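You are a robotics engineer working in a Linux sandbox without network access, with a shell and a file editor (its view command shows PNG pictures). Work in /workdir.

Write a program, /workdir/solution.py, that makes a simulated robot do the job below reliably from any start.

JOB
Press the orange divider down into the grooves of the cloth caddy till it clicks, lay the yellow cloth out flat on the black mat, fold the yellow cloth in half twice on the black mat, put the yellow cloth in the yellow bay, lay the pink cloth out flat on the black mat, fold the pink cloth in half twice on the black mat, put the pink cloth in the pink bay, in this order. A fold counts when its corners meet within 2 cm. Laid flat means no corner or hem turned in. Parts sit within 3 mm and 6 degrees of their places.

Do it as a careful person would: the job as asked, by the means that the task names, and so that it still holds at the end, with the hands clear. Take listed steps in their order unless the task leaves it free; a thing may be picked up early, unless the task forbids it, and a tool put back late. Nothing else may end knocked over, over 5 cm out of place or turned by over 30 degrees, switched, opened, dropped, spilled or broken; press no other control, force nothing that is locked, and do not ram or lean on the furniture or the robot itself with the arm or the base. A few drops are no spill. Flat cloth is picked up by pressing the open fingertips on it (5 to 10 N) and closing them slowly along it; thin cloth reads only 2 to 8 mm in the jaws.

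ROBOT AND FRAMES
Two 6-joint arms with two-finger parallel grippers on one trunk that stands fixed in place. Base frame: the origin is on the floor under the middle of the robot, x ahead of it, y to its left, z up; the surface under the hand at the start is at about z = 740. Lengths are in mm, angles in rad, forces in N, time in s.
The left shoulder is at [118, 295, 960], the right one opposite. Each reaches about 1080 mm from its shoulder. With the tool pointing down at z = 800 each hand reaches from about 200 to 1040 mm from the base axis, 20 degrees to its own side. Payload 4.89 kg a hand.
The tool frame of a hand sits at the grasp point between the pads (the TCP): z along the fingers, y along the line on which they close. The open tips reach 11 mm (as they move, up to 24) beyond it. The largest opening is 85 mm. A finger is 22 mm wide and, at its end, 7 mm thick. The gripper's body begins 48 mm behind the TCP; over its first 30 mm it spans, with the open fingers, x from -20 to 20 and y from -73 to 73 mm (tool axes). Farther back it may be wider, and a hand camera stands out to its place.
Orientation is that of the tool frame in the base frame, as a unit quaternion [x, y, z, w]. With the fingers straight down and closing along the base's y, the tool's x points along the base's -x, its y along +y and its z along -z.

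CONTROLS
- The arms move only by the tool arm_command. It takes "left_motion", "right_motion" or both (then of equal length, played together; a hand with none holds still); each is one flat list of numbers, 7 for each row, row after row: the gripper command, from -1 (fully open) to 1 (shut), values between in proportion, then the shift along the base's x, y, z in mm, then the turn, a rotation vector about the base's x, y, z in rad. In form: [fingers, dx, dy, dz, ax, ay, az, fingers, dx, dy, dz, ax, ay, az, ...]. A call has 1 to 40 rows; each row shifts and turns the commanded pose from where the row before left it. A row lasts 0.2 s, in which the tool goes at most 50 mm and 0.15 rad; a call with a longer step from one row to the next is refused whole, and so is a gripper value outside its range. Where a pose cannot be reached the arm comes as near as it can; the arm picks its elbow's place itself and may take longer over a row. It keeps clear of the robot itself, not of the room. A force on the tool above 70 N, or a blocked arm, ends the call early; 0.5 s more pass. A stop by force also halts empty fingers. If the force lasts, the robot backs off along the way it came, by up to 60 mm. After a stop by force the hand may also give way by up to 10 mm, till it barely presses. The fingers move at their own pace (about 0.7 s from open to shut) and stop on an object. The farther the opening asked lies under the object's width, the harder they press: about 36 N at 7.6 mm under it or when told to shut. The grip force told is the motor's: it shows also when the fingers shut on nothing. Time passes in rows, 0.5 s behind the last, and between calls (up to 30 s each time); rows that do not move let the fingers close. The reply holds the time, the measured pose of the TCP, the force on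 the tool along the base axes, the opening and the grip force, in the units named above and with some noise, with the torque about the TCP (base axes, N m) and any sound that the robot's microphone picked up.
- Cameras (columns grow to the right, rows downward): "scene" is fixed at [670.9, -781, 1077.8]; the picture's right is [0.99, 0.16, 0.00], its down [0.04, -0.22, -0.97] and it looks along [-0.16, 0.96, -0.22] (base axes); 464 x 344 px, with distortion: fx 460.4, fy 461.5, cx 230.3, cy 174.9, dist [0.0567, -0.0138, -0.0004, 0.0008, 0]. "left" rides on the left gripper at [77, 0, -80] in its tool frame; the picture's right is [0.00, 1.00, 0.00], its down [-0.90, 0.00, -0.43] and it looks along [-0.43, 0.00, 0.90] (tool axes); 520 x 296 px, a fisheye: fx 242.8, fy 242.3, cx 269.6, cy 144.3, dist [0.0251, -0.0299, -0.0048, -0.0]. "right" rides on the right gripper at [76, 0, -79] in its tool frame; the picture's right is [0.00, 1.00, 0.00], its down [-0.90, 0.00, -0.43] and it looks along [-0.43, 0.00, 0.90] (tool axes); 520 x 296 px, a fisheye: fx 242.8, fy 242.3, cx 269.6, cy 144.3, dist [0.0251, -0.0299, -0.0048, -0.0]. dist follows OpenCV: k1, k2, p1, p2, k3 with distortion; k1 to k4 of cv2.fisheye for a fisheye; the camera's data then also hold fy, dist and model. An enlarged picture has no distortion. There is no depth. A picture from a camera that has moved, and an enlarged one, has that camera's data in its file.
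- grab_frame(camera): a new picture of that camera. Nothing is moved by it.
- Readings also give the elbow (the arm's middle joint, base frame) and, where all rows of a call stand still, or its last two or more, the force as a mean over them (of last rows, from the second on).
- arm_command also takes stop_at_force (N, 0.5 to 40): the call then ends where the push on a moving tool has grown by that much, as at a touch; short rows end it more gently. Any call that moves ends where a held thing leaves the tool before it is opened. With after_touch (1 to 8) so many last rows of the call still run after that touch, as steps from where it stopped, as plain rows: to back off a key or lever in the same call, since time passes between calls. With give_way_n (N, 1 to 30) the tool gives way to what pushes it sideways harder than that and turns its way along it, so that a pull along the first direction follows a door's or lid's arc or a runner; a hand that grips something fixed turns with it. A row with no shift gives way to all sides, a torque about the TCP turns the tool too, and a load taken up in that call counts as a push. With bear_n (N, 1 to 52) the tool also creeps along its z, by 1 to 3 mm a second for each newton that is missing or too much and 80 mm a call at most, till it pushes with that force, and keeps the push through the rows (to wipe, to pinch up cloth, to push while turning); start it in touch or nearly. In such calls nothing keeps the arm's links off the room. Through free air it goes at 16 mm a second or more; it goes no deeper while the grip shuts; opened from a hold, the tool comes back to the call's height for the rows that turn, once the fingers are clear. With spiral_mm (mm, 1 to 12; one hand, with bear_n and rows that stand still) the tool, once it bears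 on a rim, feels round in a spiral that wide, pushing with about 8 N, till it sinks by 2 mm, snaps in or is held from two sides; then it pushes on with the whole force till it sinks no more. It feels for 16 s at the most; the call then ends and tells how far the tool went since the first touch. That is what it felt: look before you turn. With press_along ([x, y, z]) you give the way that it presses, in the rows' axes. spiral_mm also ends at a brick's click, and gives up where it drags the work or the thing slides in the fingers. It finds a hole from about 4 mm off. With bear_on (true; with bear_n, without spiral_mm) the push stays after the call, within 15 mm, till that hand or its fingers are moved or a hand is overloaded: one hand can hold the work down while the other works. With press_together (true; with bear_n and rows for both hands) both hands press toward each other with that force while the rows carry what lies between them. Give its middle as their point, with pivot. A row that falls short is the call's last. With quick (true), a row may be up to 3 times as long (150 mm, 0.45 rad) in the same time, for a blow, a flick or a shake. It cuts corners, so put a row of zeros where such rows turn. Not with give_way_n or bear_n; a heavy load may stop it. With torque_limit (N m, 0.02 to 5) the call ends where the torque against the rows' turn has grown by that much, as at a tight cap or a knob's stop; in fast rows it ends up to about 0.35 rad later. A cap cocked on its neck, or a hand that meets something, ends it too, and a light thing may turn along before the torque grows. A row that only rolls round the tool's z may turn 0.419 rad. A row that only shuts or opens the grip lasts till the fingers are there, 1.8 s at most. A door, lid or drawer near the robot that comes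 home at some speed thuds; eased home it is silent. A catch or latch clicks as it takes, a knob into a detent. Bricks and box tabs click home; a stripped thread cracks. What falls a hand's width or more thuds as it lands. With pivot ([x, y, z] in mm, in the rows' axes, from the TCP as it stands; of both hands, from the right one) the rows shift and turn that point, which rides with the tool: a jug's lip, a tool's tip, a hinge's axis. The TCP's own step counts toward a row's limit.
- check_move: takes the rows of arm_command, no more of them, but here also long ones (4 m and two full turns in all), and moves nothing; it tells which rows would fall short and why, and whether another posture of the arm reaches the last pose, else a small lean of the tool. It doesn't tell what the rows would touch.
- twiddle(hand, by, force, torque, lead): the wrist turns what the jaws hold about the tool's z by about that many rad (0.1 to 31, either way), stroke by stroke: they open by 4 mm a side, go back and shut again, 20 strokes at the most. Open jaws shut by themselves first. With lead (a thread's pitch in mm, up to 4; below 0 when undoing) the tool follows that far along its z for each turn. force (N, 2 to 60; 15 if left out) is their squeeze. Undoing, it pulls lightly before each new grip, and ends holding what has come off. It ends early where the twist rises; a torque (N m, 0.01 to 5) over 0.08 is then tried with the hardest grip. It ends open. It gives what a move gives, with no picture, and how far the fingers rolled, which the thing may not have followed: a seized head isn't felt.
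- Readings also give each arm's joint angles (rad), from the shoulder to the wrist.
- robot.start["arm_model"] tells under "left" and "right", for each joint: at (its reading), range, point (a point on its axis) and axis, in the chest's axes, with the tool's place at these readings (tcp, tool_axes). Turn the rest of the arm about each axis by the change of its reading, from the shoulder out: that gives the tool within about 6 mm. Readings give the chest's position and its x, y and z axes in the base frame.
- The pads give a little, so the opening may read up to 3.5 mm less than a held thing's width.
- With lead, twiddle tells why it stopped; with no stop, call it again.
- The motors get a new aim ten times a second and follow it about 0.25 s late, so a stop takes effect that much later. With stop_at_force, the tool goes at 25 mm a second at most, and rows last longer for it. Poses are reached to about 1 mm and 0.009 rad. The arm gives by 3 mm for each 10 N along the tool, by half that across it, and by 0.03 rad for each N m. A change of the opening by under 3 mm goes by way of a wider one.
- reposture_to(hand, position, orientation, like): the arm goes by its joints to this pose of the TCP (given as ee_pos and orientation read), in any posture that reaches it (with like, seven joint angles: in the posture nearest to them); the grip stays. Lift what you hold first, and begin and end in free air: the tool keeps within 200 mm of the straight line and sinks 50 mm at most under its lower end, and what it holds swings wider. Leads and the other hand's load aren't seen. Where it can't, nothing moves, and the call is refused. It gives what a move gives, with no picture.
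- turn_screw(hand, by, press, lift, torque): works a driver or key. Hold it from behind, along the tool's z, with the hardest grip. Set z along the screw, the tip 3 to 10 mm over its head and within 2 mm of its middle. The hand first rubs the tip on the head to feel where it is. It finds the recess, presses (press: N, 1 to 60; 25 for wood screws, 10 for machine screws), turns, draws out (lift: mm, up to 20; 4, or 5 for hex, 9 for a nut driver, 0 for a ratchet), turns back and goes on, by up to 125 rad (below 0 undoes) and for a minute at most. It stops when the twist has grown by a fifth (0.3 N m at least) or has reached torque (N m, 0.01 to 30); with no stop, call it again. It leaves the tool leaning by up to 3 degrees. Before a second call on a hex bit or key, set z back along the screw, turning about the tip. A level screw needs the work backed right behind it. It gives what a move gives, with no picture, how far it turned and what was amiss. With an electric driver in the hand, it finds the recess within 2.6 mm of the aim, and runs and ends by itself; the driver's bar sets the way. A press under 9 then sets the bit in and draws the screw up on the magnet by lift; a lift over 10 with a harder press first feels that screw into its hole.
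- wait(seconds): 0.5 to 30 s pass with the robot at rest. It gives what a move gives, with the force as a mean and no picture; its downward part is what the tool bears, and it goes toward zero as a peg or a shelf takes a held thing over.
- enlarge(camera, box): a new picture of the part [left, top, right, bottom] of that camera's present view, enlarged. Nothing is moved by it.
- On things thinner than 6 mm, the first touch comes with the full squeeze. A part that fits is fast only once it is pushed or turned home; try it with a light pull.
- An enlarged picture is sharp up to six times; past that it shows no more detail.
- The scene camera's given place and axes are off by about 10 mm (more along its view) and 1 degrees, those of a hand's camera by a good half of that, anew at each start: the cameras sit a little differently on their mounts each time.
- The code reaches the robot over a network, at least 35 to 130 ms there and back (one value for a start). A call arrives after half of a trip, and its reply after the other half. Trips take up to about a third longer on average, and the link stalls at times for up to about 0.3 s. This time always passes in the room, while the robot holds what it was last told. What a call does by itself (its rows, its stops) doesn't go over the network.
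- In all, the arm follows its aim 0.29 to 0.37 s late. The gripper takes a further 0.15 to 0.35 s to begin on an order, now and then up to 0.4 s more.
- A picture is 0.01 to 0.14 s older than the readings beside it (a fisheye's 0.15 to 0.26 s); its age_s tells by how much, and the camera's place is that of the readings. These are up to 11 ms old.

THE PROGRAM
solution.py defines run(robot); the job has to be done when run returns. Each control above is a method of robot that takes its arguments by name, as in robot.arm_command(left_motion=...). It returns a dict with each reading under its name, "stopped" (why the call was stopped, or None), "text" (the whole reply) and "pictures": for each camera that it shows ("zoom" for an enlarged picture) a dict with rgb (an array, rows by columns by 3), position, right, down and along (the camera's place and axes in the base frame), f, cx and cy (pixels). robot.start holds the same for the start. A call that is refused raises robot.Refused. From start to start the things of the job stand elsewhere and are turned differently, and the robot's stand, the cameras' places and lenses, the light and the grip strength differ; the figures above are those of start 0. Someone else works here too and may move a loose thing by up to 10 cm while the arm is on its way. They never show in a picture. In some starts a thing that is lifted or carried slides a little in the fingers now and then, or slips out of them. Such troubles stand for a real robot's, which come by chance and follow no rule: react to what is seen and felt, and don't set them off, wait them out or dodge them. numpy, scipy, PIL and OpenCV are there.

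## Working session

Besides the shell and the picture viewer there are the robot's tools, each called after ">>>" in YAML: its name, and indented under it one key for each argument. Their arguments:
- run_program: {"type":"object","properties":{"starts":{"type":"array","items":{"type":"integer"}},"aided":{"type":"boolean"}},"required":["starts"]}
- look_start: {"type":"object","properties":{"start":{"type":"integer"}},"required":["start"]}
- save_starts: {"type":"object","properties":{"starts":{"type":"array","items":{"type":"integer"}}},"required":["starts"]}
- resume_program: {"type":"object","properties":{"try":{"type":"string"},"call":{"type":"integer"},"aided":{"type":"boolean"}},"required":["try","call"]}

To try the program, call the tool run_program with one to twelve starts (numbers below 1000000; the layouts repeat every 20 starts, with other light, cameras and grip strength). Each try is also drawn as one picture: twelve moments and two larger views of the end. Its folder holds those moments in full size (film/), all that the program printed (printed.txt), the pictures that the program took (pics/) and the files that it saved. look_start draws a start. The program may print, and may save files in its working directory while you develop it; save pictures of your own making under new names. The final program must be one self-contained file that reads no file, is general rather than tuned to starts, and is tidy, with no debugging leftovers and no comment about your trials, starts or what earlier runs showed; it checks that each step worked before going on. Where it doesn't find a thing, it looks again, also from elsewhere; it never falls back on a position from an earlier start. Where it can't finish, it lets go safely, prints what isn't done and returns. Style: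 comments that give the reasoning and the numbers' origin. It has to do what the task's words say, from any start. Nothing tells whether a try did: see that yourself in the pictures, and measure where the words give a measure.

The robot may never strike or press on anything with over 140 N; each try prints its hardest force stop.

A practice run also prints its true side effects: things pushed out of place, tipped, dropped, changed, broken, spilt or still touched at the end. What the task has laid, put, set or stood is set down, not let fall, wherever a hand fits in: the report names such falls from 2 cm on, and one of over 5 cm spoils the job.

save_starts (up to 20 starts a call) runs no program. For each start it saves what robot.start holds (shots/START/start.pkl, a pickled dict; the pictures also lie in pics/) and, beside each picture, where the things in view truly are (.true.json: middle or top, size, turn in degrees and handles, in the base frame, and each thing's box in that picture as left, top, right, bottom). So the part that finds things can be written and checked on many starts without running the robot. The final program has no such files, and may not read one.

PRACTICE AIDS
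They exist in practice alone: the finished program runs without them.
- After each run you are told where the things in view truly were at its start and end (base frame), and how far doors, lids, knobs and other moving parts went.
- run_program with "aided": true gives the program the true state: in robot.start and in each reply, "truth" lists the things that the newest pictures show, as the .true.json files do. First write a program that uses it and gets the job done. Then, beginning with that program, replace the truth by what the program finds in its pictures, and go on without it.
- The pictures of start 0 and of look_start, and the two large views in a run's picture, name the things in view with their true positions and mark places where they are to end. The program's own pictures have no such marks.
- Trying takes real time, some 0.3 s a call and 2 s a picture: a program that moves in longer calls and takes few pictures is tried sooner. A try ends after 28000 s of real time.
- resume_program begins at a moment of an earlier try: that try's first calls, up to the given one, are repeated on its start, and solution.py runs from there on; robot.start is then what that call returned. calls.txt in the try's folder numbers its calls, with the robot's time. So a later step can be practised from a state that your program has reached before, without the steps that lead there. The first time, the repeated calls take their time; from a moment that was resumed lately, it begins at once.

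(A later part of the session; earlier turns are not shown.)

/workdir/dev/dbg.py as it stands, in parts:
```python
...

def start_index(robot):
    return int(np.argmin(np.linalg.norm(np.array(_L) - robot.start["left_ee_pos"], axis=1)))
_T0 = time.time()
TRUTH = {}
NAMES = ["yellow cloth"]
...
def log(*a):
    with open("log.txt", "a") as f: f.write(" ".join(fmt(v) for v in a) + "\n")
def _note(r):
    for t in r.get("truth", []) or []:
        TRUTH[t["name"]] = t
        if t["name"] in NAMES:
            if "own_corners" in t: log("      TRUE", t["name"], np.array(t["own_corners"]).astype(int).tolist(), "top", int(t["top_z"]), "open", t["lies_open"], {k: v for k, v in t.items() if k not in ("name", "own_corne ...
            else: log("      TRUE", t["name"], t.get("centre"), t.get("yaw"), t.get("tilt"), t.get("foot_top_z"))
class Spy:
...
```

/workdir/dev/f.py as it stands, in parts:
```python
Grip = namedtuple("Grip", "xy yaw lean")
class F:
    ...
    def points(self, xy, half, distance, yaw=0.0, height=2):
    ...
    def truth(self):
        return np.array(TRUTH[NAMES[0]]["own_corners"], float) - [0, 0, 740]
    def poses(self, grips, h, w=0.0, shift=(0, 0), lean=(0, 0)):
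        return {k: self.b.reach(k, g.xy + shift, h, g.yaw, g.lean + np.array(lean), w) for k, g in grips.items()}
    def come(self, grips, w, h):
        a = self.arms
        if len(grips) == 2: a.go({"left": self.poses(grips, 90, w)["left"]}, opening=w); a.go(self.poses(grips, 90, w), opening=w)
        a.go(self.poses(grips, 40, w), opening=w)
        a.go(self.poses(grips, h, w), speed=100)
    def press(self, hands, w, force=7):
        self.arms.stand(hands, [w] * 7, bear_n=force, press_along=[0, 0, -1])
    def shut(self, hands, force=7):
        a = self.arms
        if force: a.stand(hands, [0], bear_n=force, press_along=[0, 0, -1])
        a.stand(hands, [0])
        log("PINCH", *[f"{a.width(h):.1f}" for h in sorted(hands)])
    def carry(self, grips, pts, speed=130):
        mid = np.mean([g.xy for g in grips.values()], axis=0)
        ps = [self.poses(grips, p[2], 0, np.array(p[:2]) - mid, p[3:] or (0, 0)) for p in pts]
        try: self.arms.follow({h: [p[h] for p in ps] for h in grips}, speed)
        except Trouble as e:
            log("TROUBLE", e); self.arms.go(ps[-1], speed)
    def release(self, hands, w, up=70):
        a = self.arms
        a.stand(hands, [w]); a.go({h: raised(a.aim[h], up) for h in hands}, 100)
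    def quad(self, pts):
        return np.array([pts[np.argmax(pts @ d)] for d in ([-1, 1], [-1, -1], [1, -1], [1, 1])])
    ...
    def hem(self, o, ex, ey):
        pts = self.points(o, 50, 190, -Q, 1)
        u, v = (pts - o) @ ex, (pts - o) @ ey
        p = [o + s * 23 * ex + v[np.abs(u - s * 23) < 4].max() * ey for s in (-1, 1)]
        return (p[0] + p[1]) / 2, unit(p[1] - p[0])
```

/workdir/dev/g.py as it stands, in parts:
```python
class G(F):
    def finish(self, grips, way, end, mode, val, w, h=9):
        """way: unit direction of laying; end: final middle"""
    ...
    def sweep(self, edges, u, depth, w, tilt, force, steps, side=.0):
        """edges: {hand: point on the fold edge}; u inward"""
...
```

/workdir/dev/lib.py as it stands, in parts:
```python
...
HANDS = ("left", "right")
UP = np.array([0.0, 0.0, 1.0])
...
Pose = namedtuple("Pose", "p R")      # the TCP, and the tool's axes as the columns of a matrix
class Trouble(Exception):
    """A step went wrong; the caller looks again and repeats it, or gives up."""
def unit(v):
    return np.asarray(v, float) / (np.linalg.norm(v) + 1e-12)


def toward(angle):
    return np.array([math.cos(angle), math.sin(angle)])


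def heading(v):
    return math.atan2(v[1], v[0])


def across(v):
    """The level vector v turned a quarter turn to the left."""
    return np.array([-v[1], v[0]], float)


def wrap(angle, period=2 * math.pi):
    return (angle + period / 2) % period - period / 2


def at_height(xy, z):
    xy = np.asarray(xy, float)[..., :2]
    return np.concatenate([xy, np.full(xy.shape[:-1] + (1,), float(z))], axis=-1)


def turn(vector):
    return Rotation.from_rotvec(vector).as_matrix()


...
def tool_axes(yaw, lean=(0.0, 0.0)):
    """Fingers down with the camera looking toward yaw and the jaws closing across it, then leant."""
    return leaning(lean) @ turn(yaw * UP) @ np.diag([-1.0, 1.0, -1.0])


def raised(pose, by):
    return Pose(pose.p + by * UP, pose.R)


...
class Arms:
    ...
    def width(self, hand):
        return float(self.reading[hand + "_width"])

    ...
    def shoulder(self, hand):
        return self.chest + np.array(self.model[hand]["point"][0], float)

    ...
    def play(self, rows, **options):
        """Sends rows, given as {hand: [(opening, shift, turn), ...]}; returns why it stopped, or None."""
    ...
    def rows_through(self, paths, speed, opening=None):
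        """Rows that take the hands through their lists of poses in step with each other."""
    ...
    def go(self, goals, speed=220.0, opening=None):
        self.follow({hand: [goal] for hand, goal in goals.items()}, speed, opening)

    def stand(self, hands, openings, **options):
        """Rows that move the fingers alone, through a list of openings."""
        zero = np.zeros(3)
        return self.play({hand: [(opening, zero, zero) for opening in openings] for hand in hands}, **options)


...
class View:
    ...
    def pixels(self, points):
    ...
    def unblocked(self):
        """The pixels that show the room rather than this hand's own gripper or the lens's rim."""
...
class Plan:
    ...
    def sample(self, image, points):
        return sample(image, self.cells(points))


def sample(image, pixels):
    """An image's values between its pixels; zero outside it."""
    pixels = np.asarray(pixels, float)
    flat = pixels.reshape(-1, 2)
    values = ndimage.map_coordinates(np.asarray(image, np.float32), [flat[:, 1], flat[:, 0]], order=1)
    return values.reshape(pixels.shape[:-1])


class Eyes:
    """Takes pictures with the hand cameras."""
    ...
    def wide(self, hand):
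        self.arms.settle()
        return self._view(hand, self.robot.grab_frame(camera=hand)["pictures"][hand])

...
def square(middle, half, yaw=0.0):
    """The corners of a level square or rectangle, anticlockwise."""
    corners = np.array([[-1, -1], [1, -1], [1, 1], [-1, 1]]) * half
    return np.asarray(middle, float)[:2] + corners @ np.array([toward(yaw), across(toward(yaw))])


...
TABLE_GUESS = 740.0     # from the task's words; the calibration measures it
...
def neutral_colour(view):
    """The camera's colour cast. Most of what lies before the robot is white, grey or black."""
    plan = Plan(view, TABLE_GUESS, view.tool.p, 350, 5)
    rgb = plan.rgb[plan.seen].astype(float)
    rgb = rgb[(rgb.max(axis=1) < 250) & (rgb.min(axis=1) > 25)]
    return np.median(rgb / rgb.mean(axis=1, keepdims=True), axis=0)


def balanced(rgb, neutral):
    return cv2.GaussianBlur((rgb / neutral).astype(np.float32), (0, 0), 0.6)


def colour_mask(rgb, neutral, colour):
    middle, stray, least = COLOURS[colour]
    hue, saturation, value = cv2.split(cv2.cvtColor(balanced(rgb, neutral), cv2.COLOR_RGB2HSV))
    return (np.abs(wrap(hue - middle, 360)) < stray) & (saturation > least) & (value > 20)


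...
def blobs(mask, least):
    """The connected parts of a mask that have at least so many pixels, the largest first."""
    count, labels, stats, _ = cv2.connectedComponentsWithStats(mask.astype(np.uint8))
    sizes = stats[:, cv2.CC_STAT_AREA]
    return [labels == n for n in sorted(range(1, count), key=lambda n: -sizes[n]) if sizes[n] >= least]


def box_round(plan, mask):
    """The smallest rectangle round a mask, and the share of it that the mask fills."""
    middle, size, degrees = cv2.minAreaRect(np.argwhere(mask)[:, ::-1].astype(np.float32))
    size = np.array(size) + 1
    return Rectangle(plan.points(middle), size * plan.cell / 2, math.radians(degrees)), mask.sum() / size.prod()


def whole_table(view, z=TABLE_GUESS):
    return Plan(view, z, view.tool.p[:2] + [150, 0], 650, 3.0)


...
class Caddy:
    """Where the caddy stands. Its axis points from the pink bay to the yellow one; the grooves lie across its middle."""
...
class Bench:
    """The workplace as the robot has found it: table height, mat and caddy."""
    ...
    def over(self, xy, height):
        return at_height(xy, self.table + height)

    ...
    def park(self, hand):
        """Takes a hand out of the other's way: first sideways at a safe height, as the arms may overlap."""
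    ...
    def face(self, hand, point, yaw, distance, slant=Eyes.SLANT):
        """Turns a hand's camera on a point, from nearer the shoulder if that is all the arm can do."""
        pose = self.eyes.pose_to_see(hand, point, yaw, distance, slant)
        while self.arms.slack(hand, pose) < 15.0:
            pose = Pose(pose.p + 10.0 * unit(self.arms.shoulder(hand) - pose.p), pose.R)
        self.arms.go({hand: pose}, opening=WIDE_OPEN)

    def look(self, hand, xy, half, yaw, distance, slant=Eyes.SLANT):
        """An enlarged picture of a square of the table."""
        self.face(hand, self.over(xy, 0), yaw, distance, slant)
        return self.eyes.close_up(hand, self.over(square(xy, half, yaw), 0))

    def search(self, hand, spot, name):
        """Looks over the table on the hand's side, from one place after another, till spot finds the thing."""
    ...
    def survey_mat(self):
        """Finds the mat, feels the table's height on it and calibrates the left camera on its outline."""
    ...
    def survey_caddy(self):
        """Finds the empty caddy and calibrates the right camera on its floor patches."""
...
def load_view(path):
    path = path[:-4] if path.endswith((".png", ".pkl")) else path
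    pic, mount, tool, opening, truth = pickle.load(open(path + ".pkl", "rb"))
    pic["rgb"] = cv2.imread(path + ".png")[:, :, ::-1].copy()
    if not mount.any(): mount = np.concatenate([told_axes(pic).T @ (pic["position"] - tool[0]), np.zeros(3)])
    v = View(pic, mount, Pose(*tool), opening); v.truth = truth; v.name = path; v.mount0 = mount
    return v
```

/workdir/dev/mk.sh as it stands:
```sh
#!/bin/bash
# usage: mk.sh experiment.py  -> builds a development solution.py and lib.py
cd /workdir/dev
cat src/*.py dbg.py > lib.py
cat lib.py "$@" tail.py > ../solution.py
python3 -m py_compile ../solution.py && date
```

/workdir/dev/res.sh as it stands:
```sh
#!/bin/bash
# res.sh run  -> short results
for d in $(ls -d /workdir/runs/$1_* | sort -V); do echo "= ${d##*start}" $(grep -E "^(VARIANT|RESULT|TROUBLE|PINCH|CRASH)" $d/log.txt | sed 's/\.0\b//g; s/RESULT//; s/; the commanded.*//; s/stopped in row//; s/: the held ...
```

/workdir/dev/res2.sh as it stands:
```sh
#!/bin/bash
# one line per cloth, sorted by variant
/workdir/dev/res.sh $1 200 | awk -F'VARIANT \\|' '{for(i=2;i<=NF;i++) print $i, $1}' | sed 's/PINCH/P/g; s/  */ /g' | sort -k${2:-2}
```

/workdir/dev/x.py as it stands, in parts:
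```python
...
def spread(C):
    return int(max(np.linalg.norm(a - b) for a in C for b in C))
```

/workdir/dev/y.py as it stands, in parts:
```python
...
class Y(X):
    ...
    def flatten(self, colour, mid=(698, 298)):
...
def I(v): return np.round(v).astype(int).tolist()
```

View /workdir/dev/m.png

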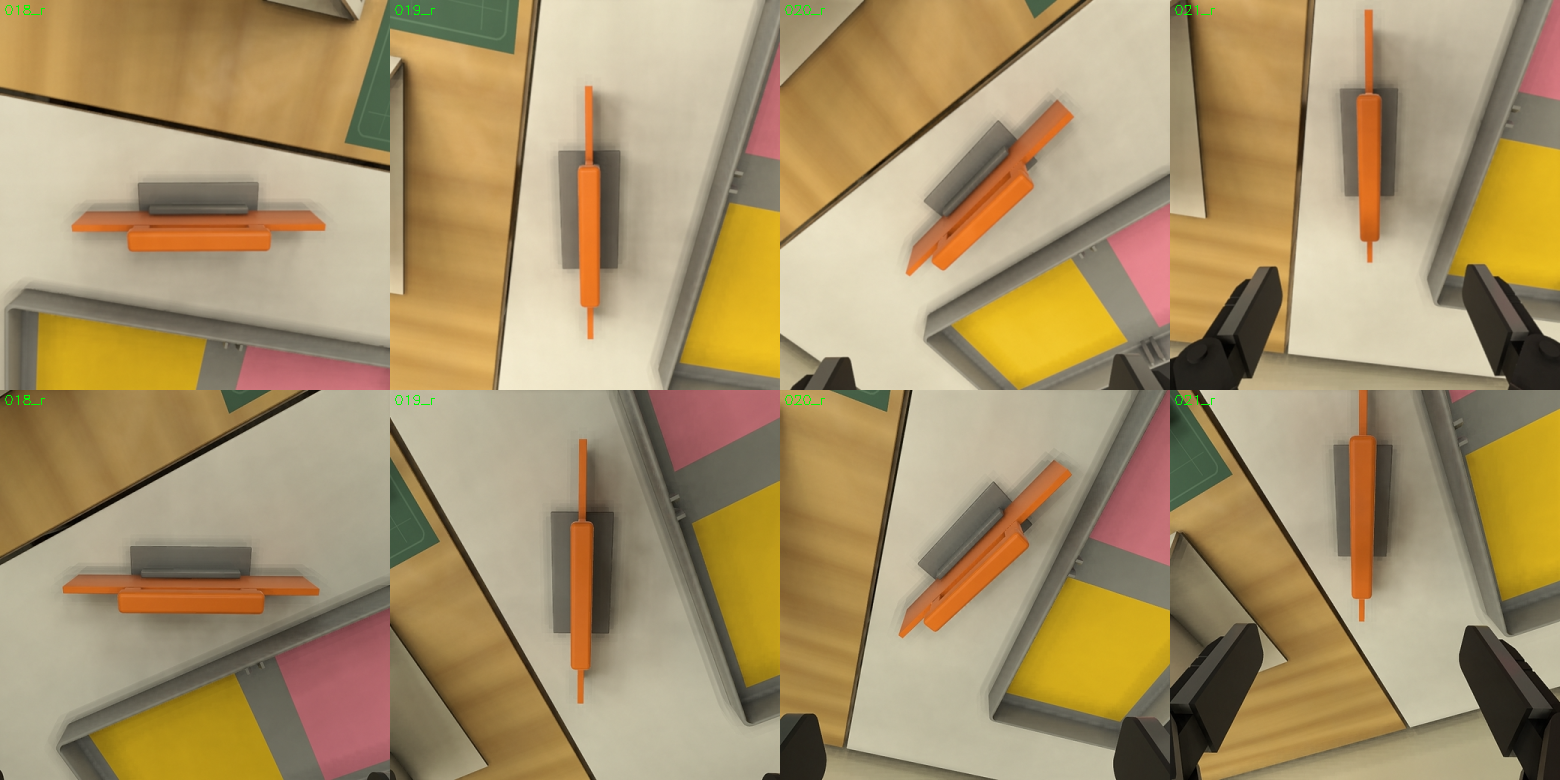

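```bash
cd /workdir/dev; cat > t7.py <<'EOF'
from lib import *
def outline(v, neutral):
    m = colour_mask(v.rgb, neutral, "orange")
    bl = blobs(cv2.morphologyEx(m.astype(np.uint8), cv2.MORPH_OPEN, np.ones((2,2))), 300)[0]
    return np.argwhere(bl & ~ndimage.binary_erosion(bl))[:, ::-1].astype(float), m
D = np.array([toward(a) for a in np.linspace(0, 2*math.pi, 48, endpoint=False)]).T
def model(x, y, yaw, z0, dims):
    L, T, H, BL, BT, top, bb = dims
    P = np.array(list(itertools.product([-L/2, L/2], [-T/2, T/2], [0, H])) + list(itertools.product([-BL/2, BL/2], [-BT/2, BT/2], [bb, top])))
    return P @ turn(yaw*UP).T + [x, y, z0]
for s in (103, 111):
    d = f'../runs/018_start{s}/v/'
    neutral = neutral_colour(load_view(d+'002_r'))
    V = [load_view(d+f'{n:03d}_r') for n in (18,19,20,21)]
    S = []
    for v in V:
        m = colour_mask(v.rgb, neutral, "orange"); bl = blobs(m, 300)[0]
        S.append((np.argwhere(bl)[:, ::-1] @ D).max(0))
    t = V[0].truth['handled divider']
    def err(p): return np.concatenate([(v.pixels(model(*p[:3], 744, p[3:])) @ D).max(0) - s_ for v, s_ in zip(V, S)])
    r = least_squares(err, [*t['centre'][:2], math.radians(t['yaw']), 188, 5, 50, 100, 14, 89, 75], loss='soft_l1')
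    print(t['centre'], t['yaw'], np.round(r.x,1), math.degrees(r.x[2]), np.round(np.abs(r.fun).reshape(4,-1).mean(1),2))
    hsv = cv2.cvtColor(balanced(V[0].rgb, neutral), cv2.COLOR_RGB2HSV); bl = ndimage.binary_erosion(blobs(colour_mask(V[0].rgb, neutral, "orange"), 300)[0], iterations=2)
    print(np.percentile(hsv[bl], [1,50,99], axis=0).round(2).T)
EOF
python3 t7.py
```

```text
[780.0, -194.0, 788.0] 11.0 [ 7.799e+02 -1.939e+02  2.000e-01  1.868e+02  2.700e+00  5.030e+01
  9.050e+01  1.310e+01  8.610e+01  7.500e+01] 10.774920819376934 [1.2  0.28 0.79 0.51]
[[ 18.64  23.99  26.28]
 [  0.51   0.76   0.84]
 [114.14 188.48 209.97]]
[750.0, -177.0, 788.0] -26.0 [ 7.507e+02 -1.768e+02 -4.000e-01  1.886e+02  3.300e+00  4.780e+01
  9.050e+01  1.370e+01  8.530e+01  7.500e+01] -25.669888595480305 [ 1.13  0.58  0.73 16.86]
[[ 19.17  24.11  25.46]
 [  0.52   0.78   0.86]
 [110.59 169.14 196.03]]
```

```bash
cd /workdir/dev; cat > src/e_divider.py <<'EOF'


# ----------------------------------------------------------------------------------------------
# The divider
# ----------------------------------------------------------------------------------------------

# Its own frame: the origin in the middle of its lower edge, x along it, z toward the handle. It is
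# a 188 x 3 x 50 mm plate under a 91 x 14 x 14 mm bar, whose rounded edges take 2.5 mm off the outline.
DIVIDER_CORNERS = np.array([*itertools.product((-94, 94), (-1.5, 1.5), (0, 50)),
                            *itertools.product((-45.5, 45.5), (-6.7, 6.7), (75, 86.5))])
BAR_HEIGHT, BAR_WIDTH = 82.0, 14.0
COMPASS = np.array([toward(angle) for angle in np.linspace(0, 2 * math.pi, 48, endpoint=False)]).T


def placed(pose, points):
    return pose.p + np.asarray(points, float) @ pose.R.T


def spot_divider(view, neutral):
    """The divider, roughly: the orange thing whose length is nearest to the plate's."""
    plan = whole_table(view, TABLE_GUESS + 50)
    boxes = [box_round(plan, blob)[0] for blob in blobs(colour_mask(plan.rgb, neutral, "orange") & plan.seen, 120)]
    boxes = [box for box in boxes if 45 < box.half.max() < 130 and box.half.min() < 70]
    if not boxes:
        return None
    box = min(boxes, key=lambda box: abs(box.half.max() - 94))
    return box.middle, box.yaw + math.pi / 2 * box.half.argmax()


def fit_divider(views, neutral, place, guess):
    """Fits the divider's pose, place(values), to how far its outline extends in every direction.

    Returns the pose and the mean miss in mm."""
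    def errors(values):
        pose, misses = place(values), []
        for view, free, extents in zip(views, frees, seen):
            pixels = view.pixels(placed(pose, DIVIDER_CORNERS))
            miss = (pixels @ COMPASS).max(axis=0) - extents
            # A corner that is out of sight may lie beyond what is seen of the outline.
            in_sight = sample(free, pixels[(pixels @ COMPASS).argmax(axis=0)])
            scale = np.linalg.norm(pose.p - view.place) / view.focal[0]
            misses.append(scale * np.where(miss > 0, miss * in_sight, miss))
        return np.concatenate(misses)

    frees, seen = [view.unblocked() for view in views], []
    for view in views:
        middle = placed(place(np.asarray(guess, float)), [0, 0, 45])
        radius = 130.0 * view.focal[0] / np.linalg.norm(middle - view.place)
        parts = [np.argwhere(blob)[:, ::-1] for blob in blobs(colour_mask(view.rgb, neutral, "orange"), 60)]
        parts = [part for part in parts if np.linalg.norm(part.mean(axis=0) - view.pixels(middle)) < radius]
        if not parts:
            raise Trouble("the divider is not where it was seen")
        seen.append((np.concatenate(parts) @ COMPASS).max(axis=0))
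    fit = least_squares(errors, guess, loss="soft_l1", x_scale="jac", max_nfev=60)
    log("fit_divider", fit.x, np.abs(fit.fun).mean())
    return place(fit.x), np.abs(fit.fun).mean()


class DividerJob:
    """The right hand takes the divider by its bar and presses it home, while the left one watches."""

    def __init__(self, bench):
        self.bench, self.arms, self.eyes = bench, bench.arms, bench.eyes

    def standing(self, values):
        """Upright at x, y and yaw. The stand and the caddy hold it at the same height."""
        return Pose(self.bench.over(values, Caddy.FLOOR), turn(values[2] * UP))

    def seat(self):
        caddy = self.bench.caddy
        return self.standing([*caddy.middle, self.comfortable(caddy.middle, caddy.yaw + math.pi / 2)])

    def comfortable(self, xy, yaw):
        """Of the two yaws that lie along the divider, the one that looks away from the right shoulder."""
        bearing = self.arms.bearing("right", xy)
        return bearing + wrap(yaw - bearing, math.pi)

    def close_up(self, hand, pose, yaw, distance, slant=Eyes.SLANT):
        middle = placed(pose, [0, 0, 45])
        self.bench.face(hand, middle, yaw, distance, slant)
        return self.eyes.close_up(hand, at_height(square(middle, 125, yaw), middle[2]))

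    def find(self):
        xy, yaw = self.bench.search("right", spot_divider, "orange divider")
        guess = [*xy, self.comfortable(xy, yaw)]
        views = [self.close_up("right", self.standing(guess), guess[2] + aside, 300) for aside in (-0.9, 0.0)]
        pose, miss = fit_divider(views, self.bench.neutral["right"], self.standing, guess)
        if miss > 1.5:
            raise Trouble("the divider does not stand upright")
        return pose

    def take(self, pose):
        """Grips the bar from above and draws the divider out of its stand."""
        grip = Pose(placed(pose, [0, 0, BAR_HEIGHT + 2]), pose.R @ tool_axes(0.0))
        self.arms.go({"right": raised(grip, 45)}, opening=60.0)
        view = self.eyes.wide("right")
        along_bar = placed(pose, [[x, y, BAR_HEIGHT + 6] for x in (-35, 0, 35) for y in (-2, 2)])
        if sample(colour_mask(view.rgb, self.bench.neutral["right"], "orange"), view.pixels(along_bar)).min() < 0.5:
            raise Trouble("the divider has been moved")
        self.arms.go({"right": grip}, speed=80)
        self.arms.stand(["right"], [BAR_WIDTH + 8, 0.0])
        self.check_grip()
        self.arms.go({"right": raised(grip, Caddy.RIM + 6)}, speed=60)
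        return Pose((pose.p - grip.p) @ grip.R, grip.R.T @ pose.R)

    def check_grip(self):
        if abs(self.arms.width("right") - BAR_WIDTH) > 4.0:
            raise Trouble("the divider is not in the hand")

    @staticmethod
    def tool_for(pose, held):
        """The tool pose that brings the divider to a pose; held is its pose in the tool frame."""
        R = pose.R @ held.R.T
        return Pose(pose.p - R @ held.p, R)

    def watch(self, held):
        """Measures with the left camera how the divider sits in the jaws; it can only slide in its own plane."""
        def slid(values):
            return Pose(placed(pose, [values[0], 0, values[1]]), pose.R @ turn([0, values[2], 0]))

        tool = self.arms.pose("right")
        pose = Pose(placed(tool, held.p), tool.R @ held.R)
        view = self.close_up("left", pose, heading(pose.R[:, 0]) - 1.8, 330, 0.75)
        self.check_grip()
        found, miss = fit_divider([view], self.bench.neutral["left"], slid, [0.0, 0.0, 0.0])
        return Pose((found.p - tool.p) @ tool.R, tool.R.T @ found.R)

    def press_home(self, held):
        home = self.tool_for(self.seat(), held)
        self.arms.go({"right": raised(home, Caddy.RIM + 2)}, speed=80)
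        self.arms.heard.clear()
        self.arms.play(self.arms.rows_through({"right": [home]}, 25), stop_at_force=6)
        if self.arms.pose("right").p[2] > home.p[2] + Caddy.RIM - 12:       # it rests on the ribs, not between them
            self.arms.stand(["right"], [0.0] * 5, bear_n=12, spiral_mm=5)
        self.arms.stand(["right"], [0.0] * 10, bear_n=28)
        log("DIVIDER", self.arms.heard, self.arms.pose("right").p - home.p)

    def run(self):
        held = self.take(self.find())
        self.arms.go({"right": raised(self.tool_for(self.seat(), held), Caddy.RIM + 6)}, speed=120)
        held = self.watch(held)
        self.press_home(held)
        self.arms.stand(["right"], [50.0])
        self.arms.go({"right": raised(self.arms.aim["right"], 70)}, speed=120)
        self.bench.park("left")
        seat = self.seat()
        guess = [*seat.p[:2], heading(seat.R[:, 0])]
        views = [self.close_up("right", seat, guess[2] + aside, 300, slant) for aside, slant in ((0.0, 0.23), (-1.4, 0.6))]
        pose, miss = fit_divider(views, self.bench.neutral["right"], self.standing, guess)
EOF
python3 - <<'EOF'
s=open('dbg.py').read()
s=s.replace('''def start_index(robot):
    return int(''','''_D = [(620,-181),(673,-190),(620,-191),(780,-194),(726,-195),(632,-184),(607,-171),(612,-170),(648,-204),(644,-168),(707,-206),(750,-177)]
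def layout_index():
    return int(np.argmin(np.linalg.norm(np.array(_D) - FIRST["divider stand"]["centre"][:2], axis=1)))
FIRST = {}
def start_index(robot):
    return int(''').replace('''        TRUTH[t["name"]] = t
''','''        TRUTH[t["name"]] = t; FIRST.setdefault(t["name"], t)
''')
open('dbg.py','w').write(s)
s=open('res.sh').read().replace('VARIANT|','VARIANT|DIVIDER|'); open('res.sh','w').write(s)
EOF
cat > e16.py <<'EOF'

def run(robot):
    robot = Spy(robot); NAMES[:] = ["handled divider"]
    b = Bench(robot); a = b.arms
    b.survey_mat(); b.survey_caddy()
    try: DividerJob(b).run()
    except Trouble as e:
        log("TROUBLE", e); a.stand(["right"], [60]); a.go({"right": raised(a.aim["right"], 80)})
    b.park("right")
    k = layout_index()
    x = Y.__new__(Y); x.arms, x.eyes, x.table, x.robot, x.park = a, b.eyes, 740.0, robot, a.aim["right"]
    for n, colour in enumerate(("yellow", "pink")):
        A, B = (k + n) % 2, (k // 2 + n) % 3
        log("VARIANT |", colour[0], f"A{A} B{B}")
        x.flatten(colour)
        f = G(b, colour)
        def note(tag, two=False):
            robot.wait(seconds=1); robot.grab_frame(camera="left"); T = f.truth()
            if two: log("RESULT", tag, I(T[0] - T[1]), I(T[3] - T[2]))
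            else: log("RESULT", tag, I((T - T[2])[[0, 1, 3], :3 if T[2, 2] > 8 else 2]))
        C = f.quad(f.points((698, 298), 200, 480))
        near, far = C[:2].mean(0), C[2:].mean(0); ex = unit(far - near)
        g = {"right": Grip(near + [17, 8][A] * ex, heading(ex), np.zeros(2)), "left": Grip(far - [15, 8][A] * ex, heading(ex), np.zeros(2))}
        m = (near + far) / 2
        f.come(g, 40, 3); f.press(HANDS, 40); f.shut(HANDS)
        f.carry(g, [(*m, 60), (m[0], 330, 160), (m[0], 400, 160)]); note("h", 1); b.eyes.wide("right")
        def vary(g, h, d=(0, 0), lean=(0, 0), yaw=0): return dict(g, **{h: Grip(g[h].xy + d, g[h].yaw + yaw, g[h].lean + lean)})
        V1 = [g, vary(g, "right", lean=(-.3, 0)), vary(g, "right", d=(-5, 0))]
        for i in (2, 1):
            f.carry(V1[i], [(m[0], 400, 160)], 60); note(f"h{i}", 1)
        b.eyes.wide("right")
        g = V1[B]; f.carry(g, [(m[0], 400, 160)], 60)
        f.finish(g, np.array([0, -1.]), np.array([m[0], 180]), "plain", 0, 36)
        pts = f.points((698, 245), 175, 420); note("f1", 1)
        C = f.quad(pts); ex = unit(C[2] + C[3] - C[0] - C[1]); ey = across(ex)
        o, c = (C[0] + C[3]) / 2, (C[1] + C[2]) / 2
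        c = c + ((pts - c) @ ey)[np.abs((pts - c) @ ex) < 25].min() * ey
        o = o + ((pts - o) @ ey)[np.abs((pts - o) @ ex) < 25].max() * ey
        o, hx = f.hem(o, ex, ey); hy = across(hx)
        lean = .5
        g = {"left": Grip(o + (.5 - 11 * math.cos(lean)) * hy, heading(hx) - Q, -lean * hy), "right": Grip(c + 13 * ey, heading(ex) + Q, 0 * ey)}
        a.go({"left": f.poses(g, 90, 40)["left"]}, opening=40); a.go({"right": f.poses(g, 130, 40)["right"]}, opening=40)
        f.come(g, 40, 4); f.press(HANDS, 40); f.shut(HANDS)
        m = (g["left"].xy + g["right"].xy) / 2
        f.carry(g, [(*m, 80), (730, m[1], 165), (795, m[1], 165)]); note("z"); b.eyes.wide("left"); b.eyes.wide("right")
        V2 = [g, vary(g, "left", lean=.25 * hy), vary(g, "left", lean=.5 * hy, d=4 * hy)]
        for i in (1, 2):
            f.carry(V2[i], [(795, m[1], 165)], 60); note(f"z{i}")
        b.eyes.wide("left")
        g = V2[B]; f.carry(g, [(795, m[1], 165)], 60)
        back = [0, .6][A]
        f.carry(g, [(728, m[1], 110, .3 * back, 0), (628, m[1], 26, back, 0), (590, m[1], 14, back, 0)], 100); note("d0")
        for d in (15, 30, 50):
            f.carry(g, [(590 - d / 4, m[1] + d, 10, back, 0)], 50); note(f"d{d}")
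        a.stand(HANDS, [26]); a.go({k: Pose(a.aim[k].p - 30 * a.aim[k].R[:, 2], a.aim[k].R) for k in HANDS}, 60)
        a.go({k: raised(a.aim[k], 70) for k in HANDS}, 100)
        pts = f.points((645, 300), 120, 330, height=4); note("f2")
        log("RESULT", spread(f.truth()[:, :2]), f.top())
        ys = {"left": o[1] + 50 - 14, "right": c[1] + 50 + 14}
        E = {h: np.array([pts[np.abs(pts[:, 1] - y) < 8, 0].min(), y]) for h, y in ys.items()}
        log("edge", E["left"][0] - 577.5, E["right"][0] - 577.5)
        g = f.sweep(E, np.array([1., 0]), 26, 40, .08, 4, 4, side=.1)
        m = (g["left"].xy + g["right"].xy) / 2
        y = m[1] - (pts[:, 1].max() + pts[:, 1].min()) / 2
        f.carry(g, [(m[0] + 45, m[1], 80), (m[0] + 100, m[1], 200), (m[0] + 100, m[1], 260)]); note("z")
        X = [828, 632][n] - 55
        f.carry(g, [(X + 60, y + 100, 260), (X + 80, y, 250), (X + 110, y, 205), (X + 130, y, 150)])
        f.carry(g, [(X + 103, y, 110), (X + 35, y, 44), (X, y, 16)], 70)
        f.release(HANDS, 24, 110)
        b.park("right"); b.look("left", (X + 60, 0), 120, -.5, 330); note("bay")
        log("RESULT", spread(f.truth()[:, :2]), f.top())
EOF
./mk.sh x.py y.py f.py g.py e16.py
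```

```text
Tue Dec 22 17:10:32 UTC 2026
```

```bash
cd /workdir/dev; sed -i 's/(X, y, 16)\]/(X, y, 20)]/' e16.py; ./mk.sh x.py y.py f.py g.py e16.py
```

```text
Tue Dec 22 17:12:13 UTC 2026
```

>>> run_program:
  starts: [60,61,62,63,64,65]
  aided: true

```text
start 60: the program ran to its end; ended at 318 s after 209 calls; force stops 0; side effects: caddy is still touched; wipe yellow is still touched; picture: runs/021_start60/film.png
truly, at the start (base frame, mm): handled divider middle [620.0, -181.0, 788.0], turned 3.0 degrees; yellow cloth middle [630.0, 671.0, 755.0], its own corners [[554.0, 775.0, 747.0], [554.0, 568.0, 744.0], [705.0, 582.0, 741.0], [712.0, 776.0, 741.0]], 36% lying open; black mat top [730.0, 330.0, 740.0], turned 90.0 degrees; yellow bay top [828.0, 0.0, 744.0], turned 90.0 degrees; pink cloth middle [831.0, 671.0, 754.0], its own corners [[723.0, 769.0, 743.0], [744.0, 578.0, 741.0], [887.0, 573.0, 741.0], [900.0, 764.0, 741.0]], 37% lying open; pink bay top [632.0, 0.0, 744.0], turned 90.0 degrees; cloth caddy middle [730.0, 0.0, 760.0], turned -90.0 degrees; divider stand middle [620.0, -181.0, 751.0], turned 3.0 degrees
truly, at the end (base frame, mm): handled divider middle [704.0, 0.0, 790.0], turned 90.0 degrees; yellow cloth middle [824.0, -1.0, 760.0], its own corners [[883.0, 95.0, 745.0], [833.0, 16.0, 745.0], [897.0, -55.0, 745.0], [887.0, 77.0, 745.0]], 24% lying open; black mat top [730.0, 330.0, 740.0], turned 90.0 degrees; yellow bay top [801.0, 0.0, 744.0], turned 90.0 degrees; pink cloth middle [832.0, 666.0, 754.0], its own corners [[722.0, 771.0, 742.0], [763.0, 542.0, 741.0], [890.0, 573.0, 741.0], [900.0, 764.0, 741.0]], 40% lying open; pink bay top [605.0, -1.0, 744.0], turned 90.0 degrees; cloth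 caddy middle [703.0, 0.0, 760.0], turned -90.0 degrees; divider stand middle [620.0, -181.0, 751.0], turned 3.0 degrees; carriage plate middle [540.0, -370.0, 762.0], turned -90.0 degrees

start 61: the program ran to its end; ended at 311 s after 202 calls; force stops 0; side effects: caddy is still touched; caddy divider is still touched; wipe yellow is still touched; picture: runs/021_start61/film.png
truly, at the start (base frame, mm): handled divider middle [673.0, -190.0, 788.0], turned 20.0 degrees; yellow cloth middle [630.0, 671.0, 755.0], its own corners [[554.0, 775.0, 747.0], [554.0, 568.0, 744.0], [705.0, 582.0, 741.0], [712.0, 776.0, 741.0]], 36% lying open; black mat top [730.0, 330.0, 740.0], turned 90.0 degrees; yellow bay top [828.0, 0.0, 744.0], turned 90.0 degrees; pink cloth middle [831.0, 671.0, 754.0], its own corners [[723.0, 769.0, 743.0], [744.0, 578.0, 741.0], [887.0, 573.0, 741.0], [900.0, 764.0, 741.0]], 37% lying open; pink bay top [632.0, 0.0, 744.0], turned 90.0 degrees; cloth caddy middle [730.0, 0.0, 760.0], turned -90.0 degrees; divider stand middle [673.0, -190.0, 751.0], turned 20.0 degrees
truly, at the end (base frame, mm): handled divider middle [713.0, -1.0, 798.0], turned 88.0 degrees; yellow cloth middle [837.0, -14.0, 766.0], its own corners [[847.0, 86.0, 786.0], [809.0, -86.0, 750.0], [938.0, -61.0, 782.0], [902.0, 93.0, 783.0]], 31% lying open; black mat top [730.0, 330.0, 740.0], turned 90.0 degrees; yellow bay top [814.0, -2.0, 744.0], turned 88.0 degrees; pink cloth middle [832.0, 666.0, 754.0], its own corners [[722.0, 771.0, 743.0], [762.0, 545.0, 741.0], [889.0, 573.0, 741.0], [900.0, 764.0, 741.0]], 40% lying open; pink bay top [618.0, 4.0, 744.0], turned 88.0 degrees; cloth caddy middle [716.0, 1.0, 760.0], turned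 -92.0 degrees; divider stand middle [673.0, -190.0, 751.0], turned 20.0 degrees; carriage plate middle [540.0, -370.0, 762.0], turned -90.0 degrees

start 62: the program ran to its end; ended at 200 s after 134 calls; force stops 0; side effects: wipe yellow is still touched; picture: runs/021_start62/film.png
truly, at the start (base frame, mm): handled divider middle [620.0, -191.0, 788.0], turned 12.0 degrees; yellow cloth middle [630.0, 671.0, 755.0], its own corners [[554.0, 775.0, 747.0], [554.0, 568.0, 744.0], [705.0, 582.0, 741.0], [712.0, 776.0, 741.0]], 36% lying open; black mat top [730.0, 330.0, 740.0], turned 90.0 degrees; yellow bay top [828.0, 0.0, 744.0], turned 90.0 degrees; pink cloth middle [831.0, 671.0, 754.0], its own corners [[723.0, 769.0, 743.0], [744.0, 578.0, 741.0], [887.0, 573.0, 741.0], [900.0, 764.0, 741.0]], 37% lying open; pink bay top [632.0, 0.0, 744.0], turned 90.0 degrees; cloth caddy middle [730.0, 0.0, 760.0], turned -90.0 degrees; divider stand middle [620.0, -191.0, 751.0], turned 12.0 degrees
truly, at the end (base frame, mm): handled divider middle [729.0, 3.0, 806.0], turned 91.0 degrees; yellow cloth middle [705.0, 295.0, 754.0], its own corners [[546.0, 368.0, 745.0], [555.0, 363.0, 741.0], [857.0, 354.0, 741.0], [849.0, 361.0, 742.0]], 43% lying open; black mat top [730.0, 330.0, 740.0], turned 90.0 degrees; yellow bay top [828.0, 0.0, 744.0], turned 90.0 degrees; pink cloth middle [831.0, 668.0, 754.0], its own corners [[723.0, 771.0, 743.0], [755.0, 553.0, 741.0], [887.0, 573.0, 741.0], [900.0, 764.0, 741.0]], 39% lying open; pink bay top [632.0, 0.0, 744.0], turned 90.0 degrees; cloth caddy middle [730.0, 0.0, 760.0], turned -90.0 degrees

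start 63: the program ran to its end; ended at 297 s after 195 calls; force stops 0; side effects: wipe yellow is still touched; picture: runs/021_start63/film.png
truly, at the start (base frame, mm): handled divider middle [780.0, -194.0, 788.0], turned 11.0 degrees; yellow cloth middle [630.0, 671.0, 755.0], its own corners [[554.0, 775.0, 747.0], [554.0, 568.0, 744.0], [705.0, 582.0, 741.0], [712.0, 776.0, 741.0]], 36% lying open; black mat top [730.0, 330.0, 740.0], turned 90.0 degrees; yellow bay top [828.0, 0.0, 744.0], turned 90.0 degrees; pink cloth middle [831.0, 671.0, 754.0], its own corners [[723.0, 769.0, 743.0], [744.0, 578.0, 741.0], [887.0, 573.0, 741.0], [900.0, 764.0, 741.0]], 37% lying open; pink bay top [632.0, 0.0, 744.0], turned 90.0 degrees; cloth caddy middle [730.0, 0.0, 760.0], turned -90.0 degrees; divider stand middle [780.0, -194.0, 751.0], turned 11.0 degrees
truly, at the end (base frame, mm): handled divider middle [705.0, 0.0, 764.0], turned 107.0 degrees; yellow cloth middle [832.0, -1.0, 762.0], its own corners [[882.0, 96.0, 785.0], [848.0, -22.0, 745.0], [884.0, -94.0, 745.0], [877.0, 100.0, 792.0]], 28% lying open; black mat top [730.0, 330.0, 740.0], turned 90.0 degrees; yellow bay top [828.0, 0.0, 744.0], turned 90.0 degrees; pink cloth middle [832.0, 666.0, 754.0], its own corners [[723.0, 772.0, 743.0], [762.0, 544.0, 741.0], [889.0, 573.0, 741.0], [900.0, 764.0, 741.0]], 40% lying open; pink bay top [632.0, 0.0, 744.0], turned 90.0 degrees; cloth caddy middle [730.0, 0.0, 760.0], turned -90.0 degrees; divider stand middle [780.0, -194.0, 751.0], turned 11.0 degrees; carriage plate middle [540.0, -370.0, 762.0], turned -90.0 degrees

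start 64: the program ran to its end; ended at 561 s after 360 calls; force stops 0; side effects: none; picture: runs/021_start64/film.png
truly, at the start (base frame, mm): handled divider middle [726.0, -194.0, 788.0], turned -13.0 degrees; yellow cloth middle [630.0, 671.0, 755.0], its own corners [[554.0, 775.0, 747.0], [553.0, 568.0, 744.0], [705.0, 582.0, 741.0], [712.0, 776.0, 741.0]], 36% lying open; black mat top [730.0, 330.0, 740.0], turned 90.0 degrees; yellow bay top [828.0, 0.0, 744.0], turned 90.0 degrees; pink cloth middle [831.0, 671.0, 754.0], its own corners [[723.0, 769.0, 743.0], [744.0, 579.0, 741.0], [886.0, 574.0, 741.0], [900.0, 764.0, 741.0]], 37% lying open; pink bay top [632.0, 0.0, 744.0], turned 90.0 degrees; cloth caddy middle [730.0, 0.0, 760.0], turned -90.0 degrees; divider stand middle [726.0, -194.0, 751.0], turned -13.0 degrees
truly, at the end (base frame, mm): handled divider middle [720.0, 9.0, 806.0], turned 89.0 degrees; yellow cloth middle [805.0, 77.0, 763.0], its own corners [[888.0, 120.0, 784.0], [765.0, 149.0, 741.0], [761.0, 146.0, 741.0], [897.0, 80.0, 767.0]], 23% lying open; black mat top [730.0, 330.0, 740.0], turned 90.0 degrees; yellow bay top [819.0, 4.0, 744.0], turned 90.0 degrees; pink cloth middle [619.0, -8.0, 756.0], its own corners [[630.0, 87.0, 746.0], [637.0, 67.0, 745.0], [694.0, 24.0, 756.0], [678.0, 25.0, 765.0]], 24% lying open; pink bay top [623.0, 5.0, 744.0], turned 90.0 degrees; cloth caddy middle [721.0, 5.0, 760.0], turned -90.0 degrees; silicone spacer middle [380.0, -305.0, 749.0], turned -90.0 degrees; silicone spacer middle [392.0, -355.0, 749.0], turned -90.0 degrees; divider stand middle [726.0, -194.0, 751.0], turned -13.0 degrees; carriage plate middle [540.0, -370.0, 762.0], turned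 -90.0 degrees; silicone spacer middle [380.0, -405.0, 749.0], turned -90.0 degrees; silicone spacer middle [392.0, -455.0, 749.0], turned -90.0 degrees; belt clamp middle [380.0, -530.0, 749.0], turned -96.0 degrees

start 65: the program ran to its end; ended at 509 s after 343 calls; force stops 0; side effects: none; picture: runs/021_start65/film.png
truly, at the start (base frame, mm): handled divider middle [632.0, -184.0, 788.0], turned 22.0 degrees; yellow cloth middle [630.0, 671.0, 755.0], its own corners [[554.0, 775.0, 747.0], [554.0, 568.0, 744.0], [705.0, 582.0, 741.0], [712.0, 776.0, 741.0]], 36% lying open; black mat top [730.0, 330.0, 740.0], turned 90.0 degrees; yellow bay top [828.0, 0.0, 744.0], turned 90.0 degrees; pink cloth middle [831.0, 671.0, 754.0], its own corners [[723.0, 769.0, 743.0], [744.0, 578.0, 741.0], [887.0, 573.0, 741.0], [900.0, 764.0, 741.0]], 37% lying open; pink bay top [632.0, 0.0, 744.0], turned 90.0 degrees; cloth caddy middle [730.0, 0.0, 760.0], turned -90.0 degrees; divider stand middle [632.0, -184.0, 751.0], turned 22.0 degrees
truly, at the end (base frame, mm): handled divider middle [729.0, 1.0, 790.0], turned 90.0 degrees; yellow cloth middle [822.0, -9.0, 757.0], its own corners [[871.0, 95.0, 763.0], [868.0, -28.0, 745.0], [902.0, -1.0, 745.0], [893.0, 67.0, 745.0]], 31% lying open; black mat top [730.0, 330.0, 740.0], turned 90.0 degrees; yellow bay top [827.0, 1.0, 744.0], turned 90.0 degrees; pink cloth middle [627.0, -6.0, 749.0], its own corners [[691.0, 68.0, 745.0], [700.0, 59.0, 745.0], [707.0, 63.0, 745.0], [705.0, 53.0, 748.0]], 27% lying open; pink bay top [631.0, 1.0, 744.0], turned 90.0 degrees; cloth caddy middle [729.0, 1.0, 760.0], turned -90.0 degrees; silicone spacer middle [380.0, -305.0, 749.0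], turned -90.0 degrees; divider stand middle [632.0, -184.0, 751.0], turned 22.0 degrees; silicone spacer middle [392.0, -355.0, 749.0], turned -90.0 degrees; carriage plate middle [540.0, -370.0, 762.0], turned -90.0 degrees; silicone spacer middle [380.0, -405.0, 749.0], turned -90.0 degrees; silicone spacer middle [392.0, -455.0, 749.0], turned -90.0 degrees; belt clamp middle [380.0, -530.0, 749.0], turned -96.0 degrees
```

```bash
cd /workdir/dev; ./res2.sh 021 1 | sed 's/\[\[/[/g; s/\]\]/]/g; s/\],\[/][/g; s/\] \[/][/g'; grep -h -E "^(fit_div|DIVIDER|TROUBLE)" ../runs/021_*/log.txt | cut -c1-150
```

```text
 p A0 B0 P 3 3 h [0,28,-9][1,6,2] h2 [0,26,-9][1,10,1] h1 [-3,10,-2][-2,5,1] f1 [-2,12,3][0,3,2] P 4.7 3.2 z [-24,24,6][-14,13,0][4,9,11] z1 [-23,21,2][-18,9,-3][3,1,6] z2 [-33,21,6][-22,0,-9][4,-2,3] d0 [-17,18][-5,6][-3,12] d15 [-15,12][-4,0][-2,11] d30 [-16,12][-4,1][-3,12] d50 [-16,12][-4,0][-3,11] f2 [-16,11][-4,1][-3,12] 19 27 P 4.9 8.2 z [-19,3,1][-14,-6,0][0,-13,5] bay [-16,5][-7,-4][-2,-10] 20 29 = 65 TROUBLE the left hand fell short of its goal 
 p A1 B0 P 2.6 2.9 h [1,28,-4][0,7,2] h2 [0,17,-5][0,7,2] h1 [-4,8,-2][-2,7,1] f1 [-3,8,2][-1,2,2] P 3.6 2.8 z [-26,21,2][-17,11,-2][2,2,5] z1 [-31,17,-5][-21,5,-9][3,0,2] z2 [-34,21,-1][-24,1,-12][3,0,1] d0 [-9,21][-2,5][-6,10] d15 [-9,20][-1,5][-6,10] d30 [-9,21][-1,5][-5,10] d50 [-9,20][-1,5][-6,9] f2 [-9,21][-1,5][-6,9] 22 31 P 3.6 2.1 z [-12,31,2][-7,14,-3][4,7,9] bay [-64,63,-10][-57,43,-11][-16,1,9] 89 59 = 64 TROUBLE the left hand fell short of its goal 
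 y A0 B0 P 2.9 2.9 h [-3,47,-3][-1,11,1] h2 [-7,34,-4][0,9,1] h1 [-8,19,2][-4,11,1] f1 [-9,7,4][-5,4,1] P 1.8 2.1 z [-48,113][-81,-42][-39,87] z1 [-60,110][-81,-41][-25,91] z2 [-60,112][-82,-41][-21,93] d0 [-80,150][-81,-10][-65,127] d15 [-85,158][-83,-4][-68,136] d30 [-84,162][-83,0][-66,139] d50 [-81,164][-83,2][-63,142] f2 [-88,161][-85,-1][-69,140] 183 33 P 2.3 2.6 z [4,117,42][-25,29,2][21,113,49] TROUBLE the left hand fell short of its goal CRASH Trouble('the left hand fell short of its goal') = 60 TROUBLE the left hand fell short of its goal 
 y A0 B1 P 2.7 2.7 h [-9,33,-3][-2,8,2] h2 [-10,33,-3][1,9,0] h1 [-9,19,2][-4,12,1] TROUBLE the right hand fell short of its goal CRASH Trouble('the right hand fell short of its goal') = 62 TROUBLE the left hand fell short of its goal 
 y A0 B2 P 1.7 2.4 h [-14,45,-3][0,9,1] h2 [-14,42,-2][5,11,0] h1 [-10,24,4][-3,10,0] f1 [-11,10,4][-5,6,1] P 2.1 2.1 z [-38,59][-74,-74][-13,29] z1 [-35,67][-80,-74][-12,31] z2 [-30,74][-82,-74][-11,35] d0 [-44,84][-60,-77][-31,49] d15 [-40,87][-62,-77][-30,52] d30 [-42,87][-63,-78][-32,52] d50 [-42,86][-62,-79][-32,52] f2 [-44,85][-63,-80][-31,50] 166 40 P 3.3 7.7 TROUBLE 5 (right hand) lost z [-21,95][-46,65][27,79] bay [127,-29][5,6][136,-69] 152 62 = 64 TROUBLE the left hand fell short of its goal 
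 y A1 B0 P 2.6 1.8 h [-2,51,-2][-2,9,1] h2 [-8,38,-3][1,8,0] h1 [-8,24,2][-5,11,1] f1 [-7,10,4][-5,5,1] P 3.2 5.4 z [-23,102][-65,-12][-6,86] z1 [-22,108][-66,-9][-5,83] z2 [-26,113][-56,-10][-5,86] d0 [-55,154][-48,0][-58,136] d15 [-51,167][-45,3][-53,149] d30 [-49,173][-45,6][-52,154] d50 [-47,174][-45,6][-51,156] f2 [-48,174][-45,6][-51,155] 180 47 P 2.8 2.5 z [-55,171,21][-57,-29,-38][-3,145,26] TROUBLE the left hand fell short of its goal CRASH Trouble('the left hand fell short of its goal') = 61 TROUBLE the left hand fell short of its goal 
 y A1 B1 P 2.9 2.5 h [-6,42,-2][-1,11,1] h2 [-7,34,-3][-1,9,1] h1 [-10,21,2][-2,11,0] f1 [-11,4,5][-8,5,2] P 2.2 2.2 z [-17,108][-47,-12][18,90] z1 [-13,110][-48,-11][21,81] z2 [-9,119][-54,-11][22,83] d0 [-64,178][-71,40][-69,168] d15 [-58,189][-63,42][-63,180] d30 [-54,196][-57,38][-59,186] d50 [-54,198][-53,38][-58,189] f2 [-54,198][-53,38][-59,189] 205 36 P 3.3 2.3 z [-2,197,50][-22,50,3][14,197,99] TROUBLE the left hand fell short of its goal CRASH Trouble('the left hand fell short of its goal') = 63 TROUBLE the left hand fell short of its goal 
 y A1 B2 P 2.3 2.8 h [-7,33,-3][1,8,2] h2 [-9,28,-2][3,9,2] h1 [-9,20,2][-3,11,2] f1 [-10,5,3][-5,6,1] P 2.3 4.2 z [-27,82][-36,-5][-8,64] z1 [-33,86][-35,2][-6,63] z2 [-24,93][-34,2][0,62] d0 [-66,104][-41,-19][-41,75] d15 [-63,108][-40,-20][-40,78] d30 [-62,109][-41,-19][-40,78] d50 [-62,108][-41,-20][-40,78] f2 [-62,108][-41,-20][-40,78] 129 35 P 3.4 8.2 z [-1,123,77][-17,-19,18][14,80,49] bay [-31,96][-34,-27][-9,68] 123 41 = 65 TROUBLE the left hand fell short of its goal 
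fit_divider [619.8, -181.0, 0.1] 0.82
TROUBLE the left hand fell short of its goal
TROUBLE the left hand fell short of its goal
fit_divider [672.9, -189.2, 0.4] 0.93
TROUBLE the left hand fell short of its goal
TROUBLE the left hand fell short of its goal
fit_divider [620.7, -190.6, 0.2] 0.81
TROUBLE the left hand fell short of its goal
TROUBLE the right hand fell short of its goal
fit_divider [780.0, -193.9, 0.2] 0.86
TROUBLE the left hand fell short of its goal
TROUBLE the left hand fell short of its goal
fit_divider [726.2, -194.2, -0.2] 0.96
TROUBLE the left hand fell short of its goal
TROUBLE stopped in row 5 (right hand): the held thing left the tool; the commanded pose is now the measured one
fit_divider [632.5, -183.5, 0.4] 0.90
TROUBLE the left hand fell short of its goal
```

```bash
cd /workdir/dev; grep -B3 -E "^TROUBLE" ../runs/021_start6[02]/log.txt | cut -d/ -f4- | cut -c9-330; grep -n "fell\|short\|clear" ../runs/021_start60/calls.txt | head; ls ../runs/021_start60; cat ../runs/021_start60/printed.txt | head -5
```

```text
    #56 [76s real 76] R n=4 p=[619.0, -181.4, 873.7] F=[-0.2, -0.1, -0.7] w=13.7 g=37.6  
    #57 [79s real 80] R n=11 p=[729.4, -1.2, 874.0] F=[0.5, -1.0, -0.9] w=13.7 g=37.9  
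    #58 [83s real 85] L n=15 p=[610.3, 39.3, 1045.2] F=[-0.8, -0.3, 0.1] w=84.7 g=0.0  {'left hand out of reach, approached as far as the arm can': 'row 15 (row 15: the arm would meet the other arm; short by 15.0 mm and 0.017 rad)'}
TROUBLE the left hand fell short of its goal

RESULT z [[4, 117, 42], [-25, 29, 2], [21, 113, 49]]
    #207 [312s real 524] L n=19 p=[885.7, 90.3, 915.9] F=[0.7, -2.2, 0.5] w=2.3 g=8.4 R n=19 p=[914.3, -35.8, 916.7] F=[-0.9, 2.1, -1.5] w=2.6 g=17.4  
    #208 [317s real 538] L n=15 p=[761.7, 89.6, 804.7] F=[10.4, 0.2, 32.3] w=2.3 g=7.9 R n=15 p=[786.2, -35.1, 785.9] F=[0.1, -0.1, 0.2] w=2.6 g=17.4  
TROUBLE the left hand fell short of its goal

    #56 [78s real 82] R n=4 p=[619.1, -191.2, 874.7] F=[-0.7, -0.6, -0.3] w=13.7 g=40.5  
    #57 [81s real 85] R n=10 p=[729.2, -0.3, 874.1] F=[-0.3, 0.9, 0.3] w=13.7 g=40.7  
    #58 [85s real 90] L n=15 p=[611.1, 38.0, 1044.1] F=[0.3, 0.6, 0.2] w=84.7 g=0.0  {'left hand out of reach, approached as far as the arm can': 'row 15 (row 15: the arm would meet the other arm; short by 12.0 mm and 0.017 rad)'}
TROUBLE the left hand fell short of its goal

    view v/027_r
    #132 [196s real 294] L n=1 p=[837.9, 397.1, 924.6] F=[-0.12, -0.09, -0.18] w=2.7 g=7.6 R n=1 p=[567.8, 393.6, 925.6] F=[0.14, -0.14, 0.0] w=2.7 g=8.6  
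    #133 [199s real 306] L n=15 p=[837.6, 253.1, 814.2] F=[-0.7, 0.6, 0.7] w=2.7 g=7.3 R n=15 p=[573.4, 260.1, 819.0] F=[0.6, 0.4, 0.1] w=2.7 g=9.0  {'right hand out of reach, approached as far as the arm can': 'row 10 (row 10: the arm would meet the other arm; short by 3.0 mm and 0.0 rad)'}
TROUBLE the right hand fell short of its goal
calls.txt
film
film.png
log.txt
pics
printed.txt
solution.py
v
```

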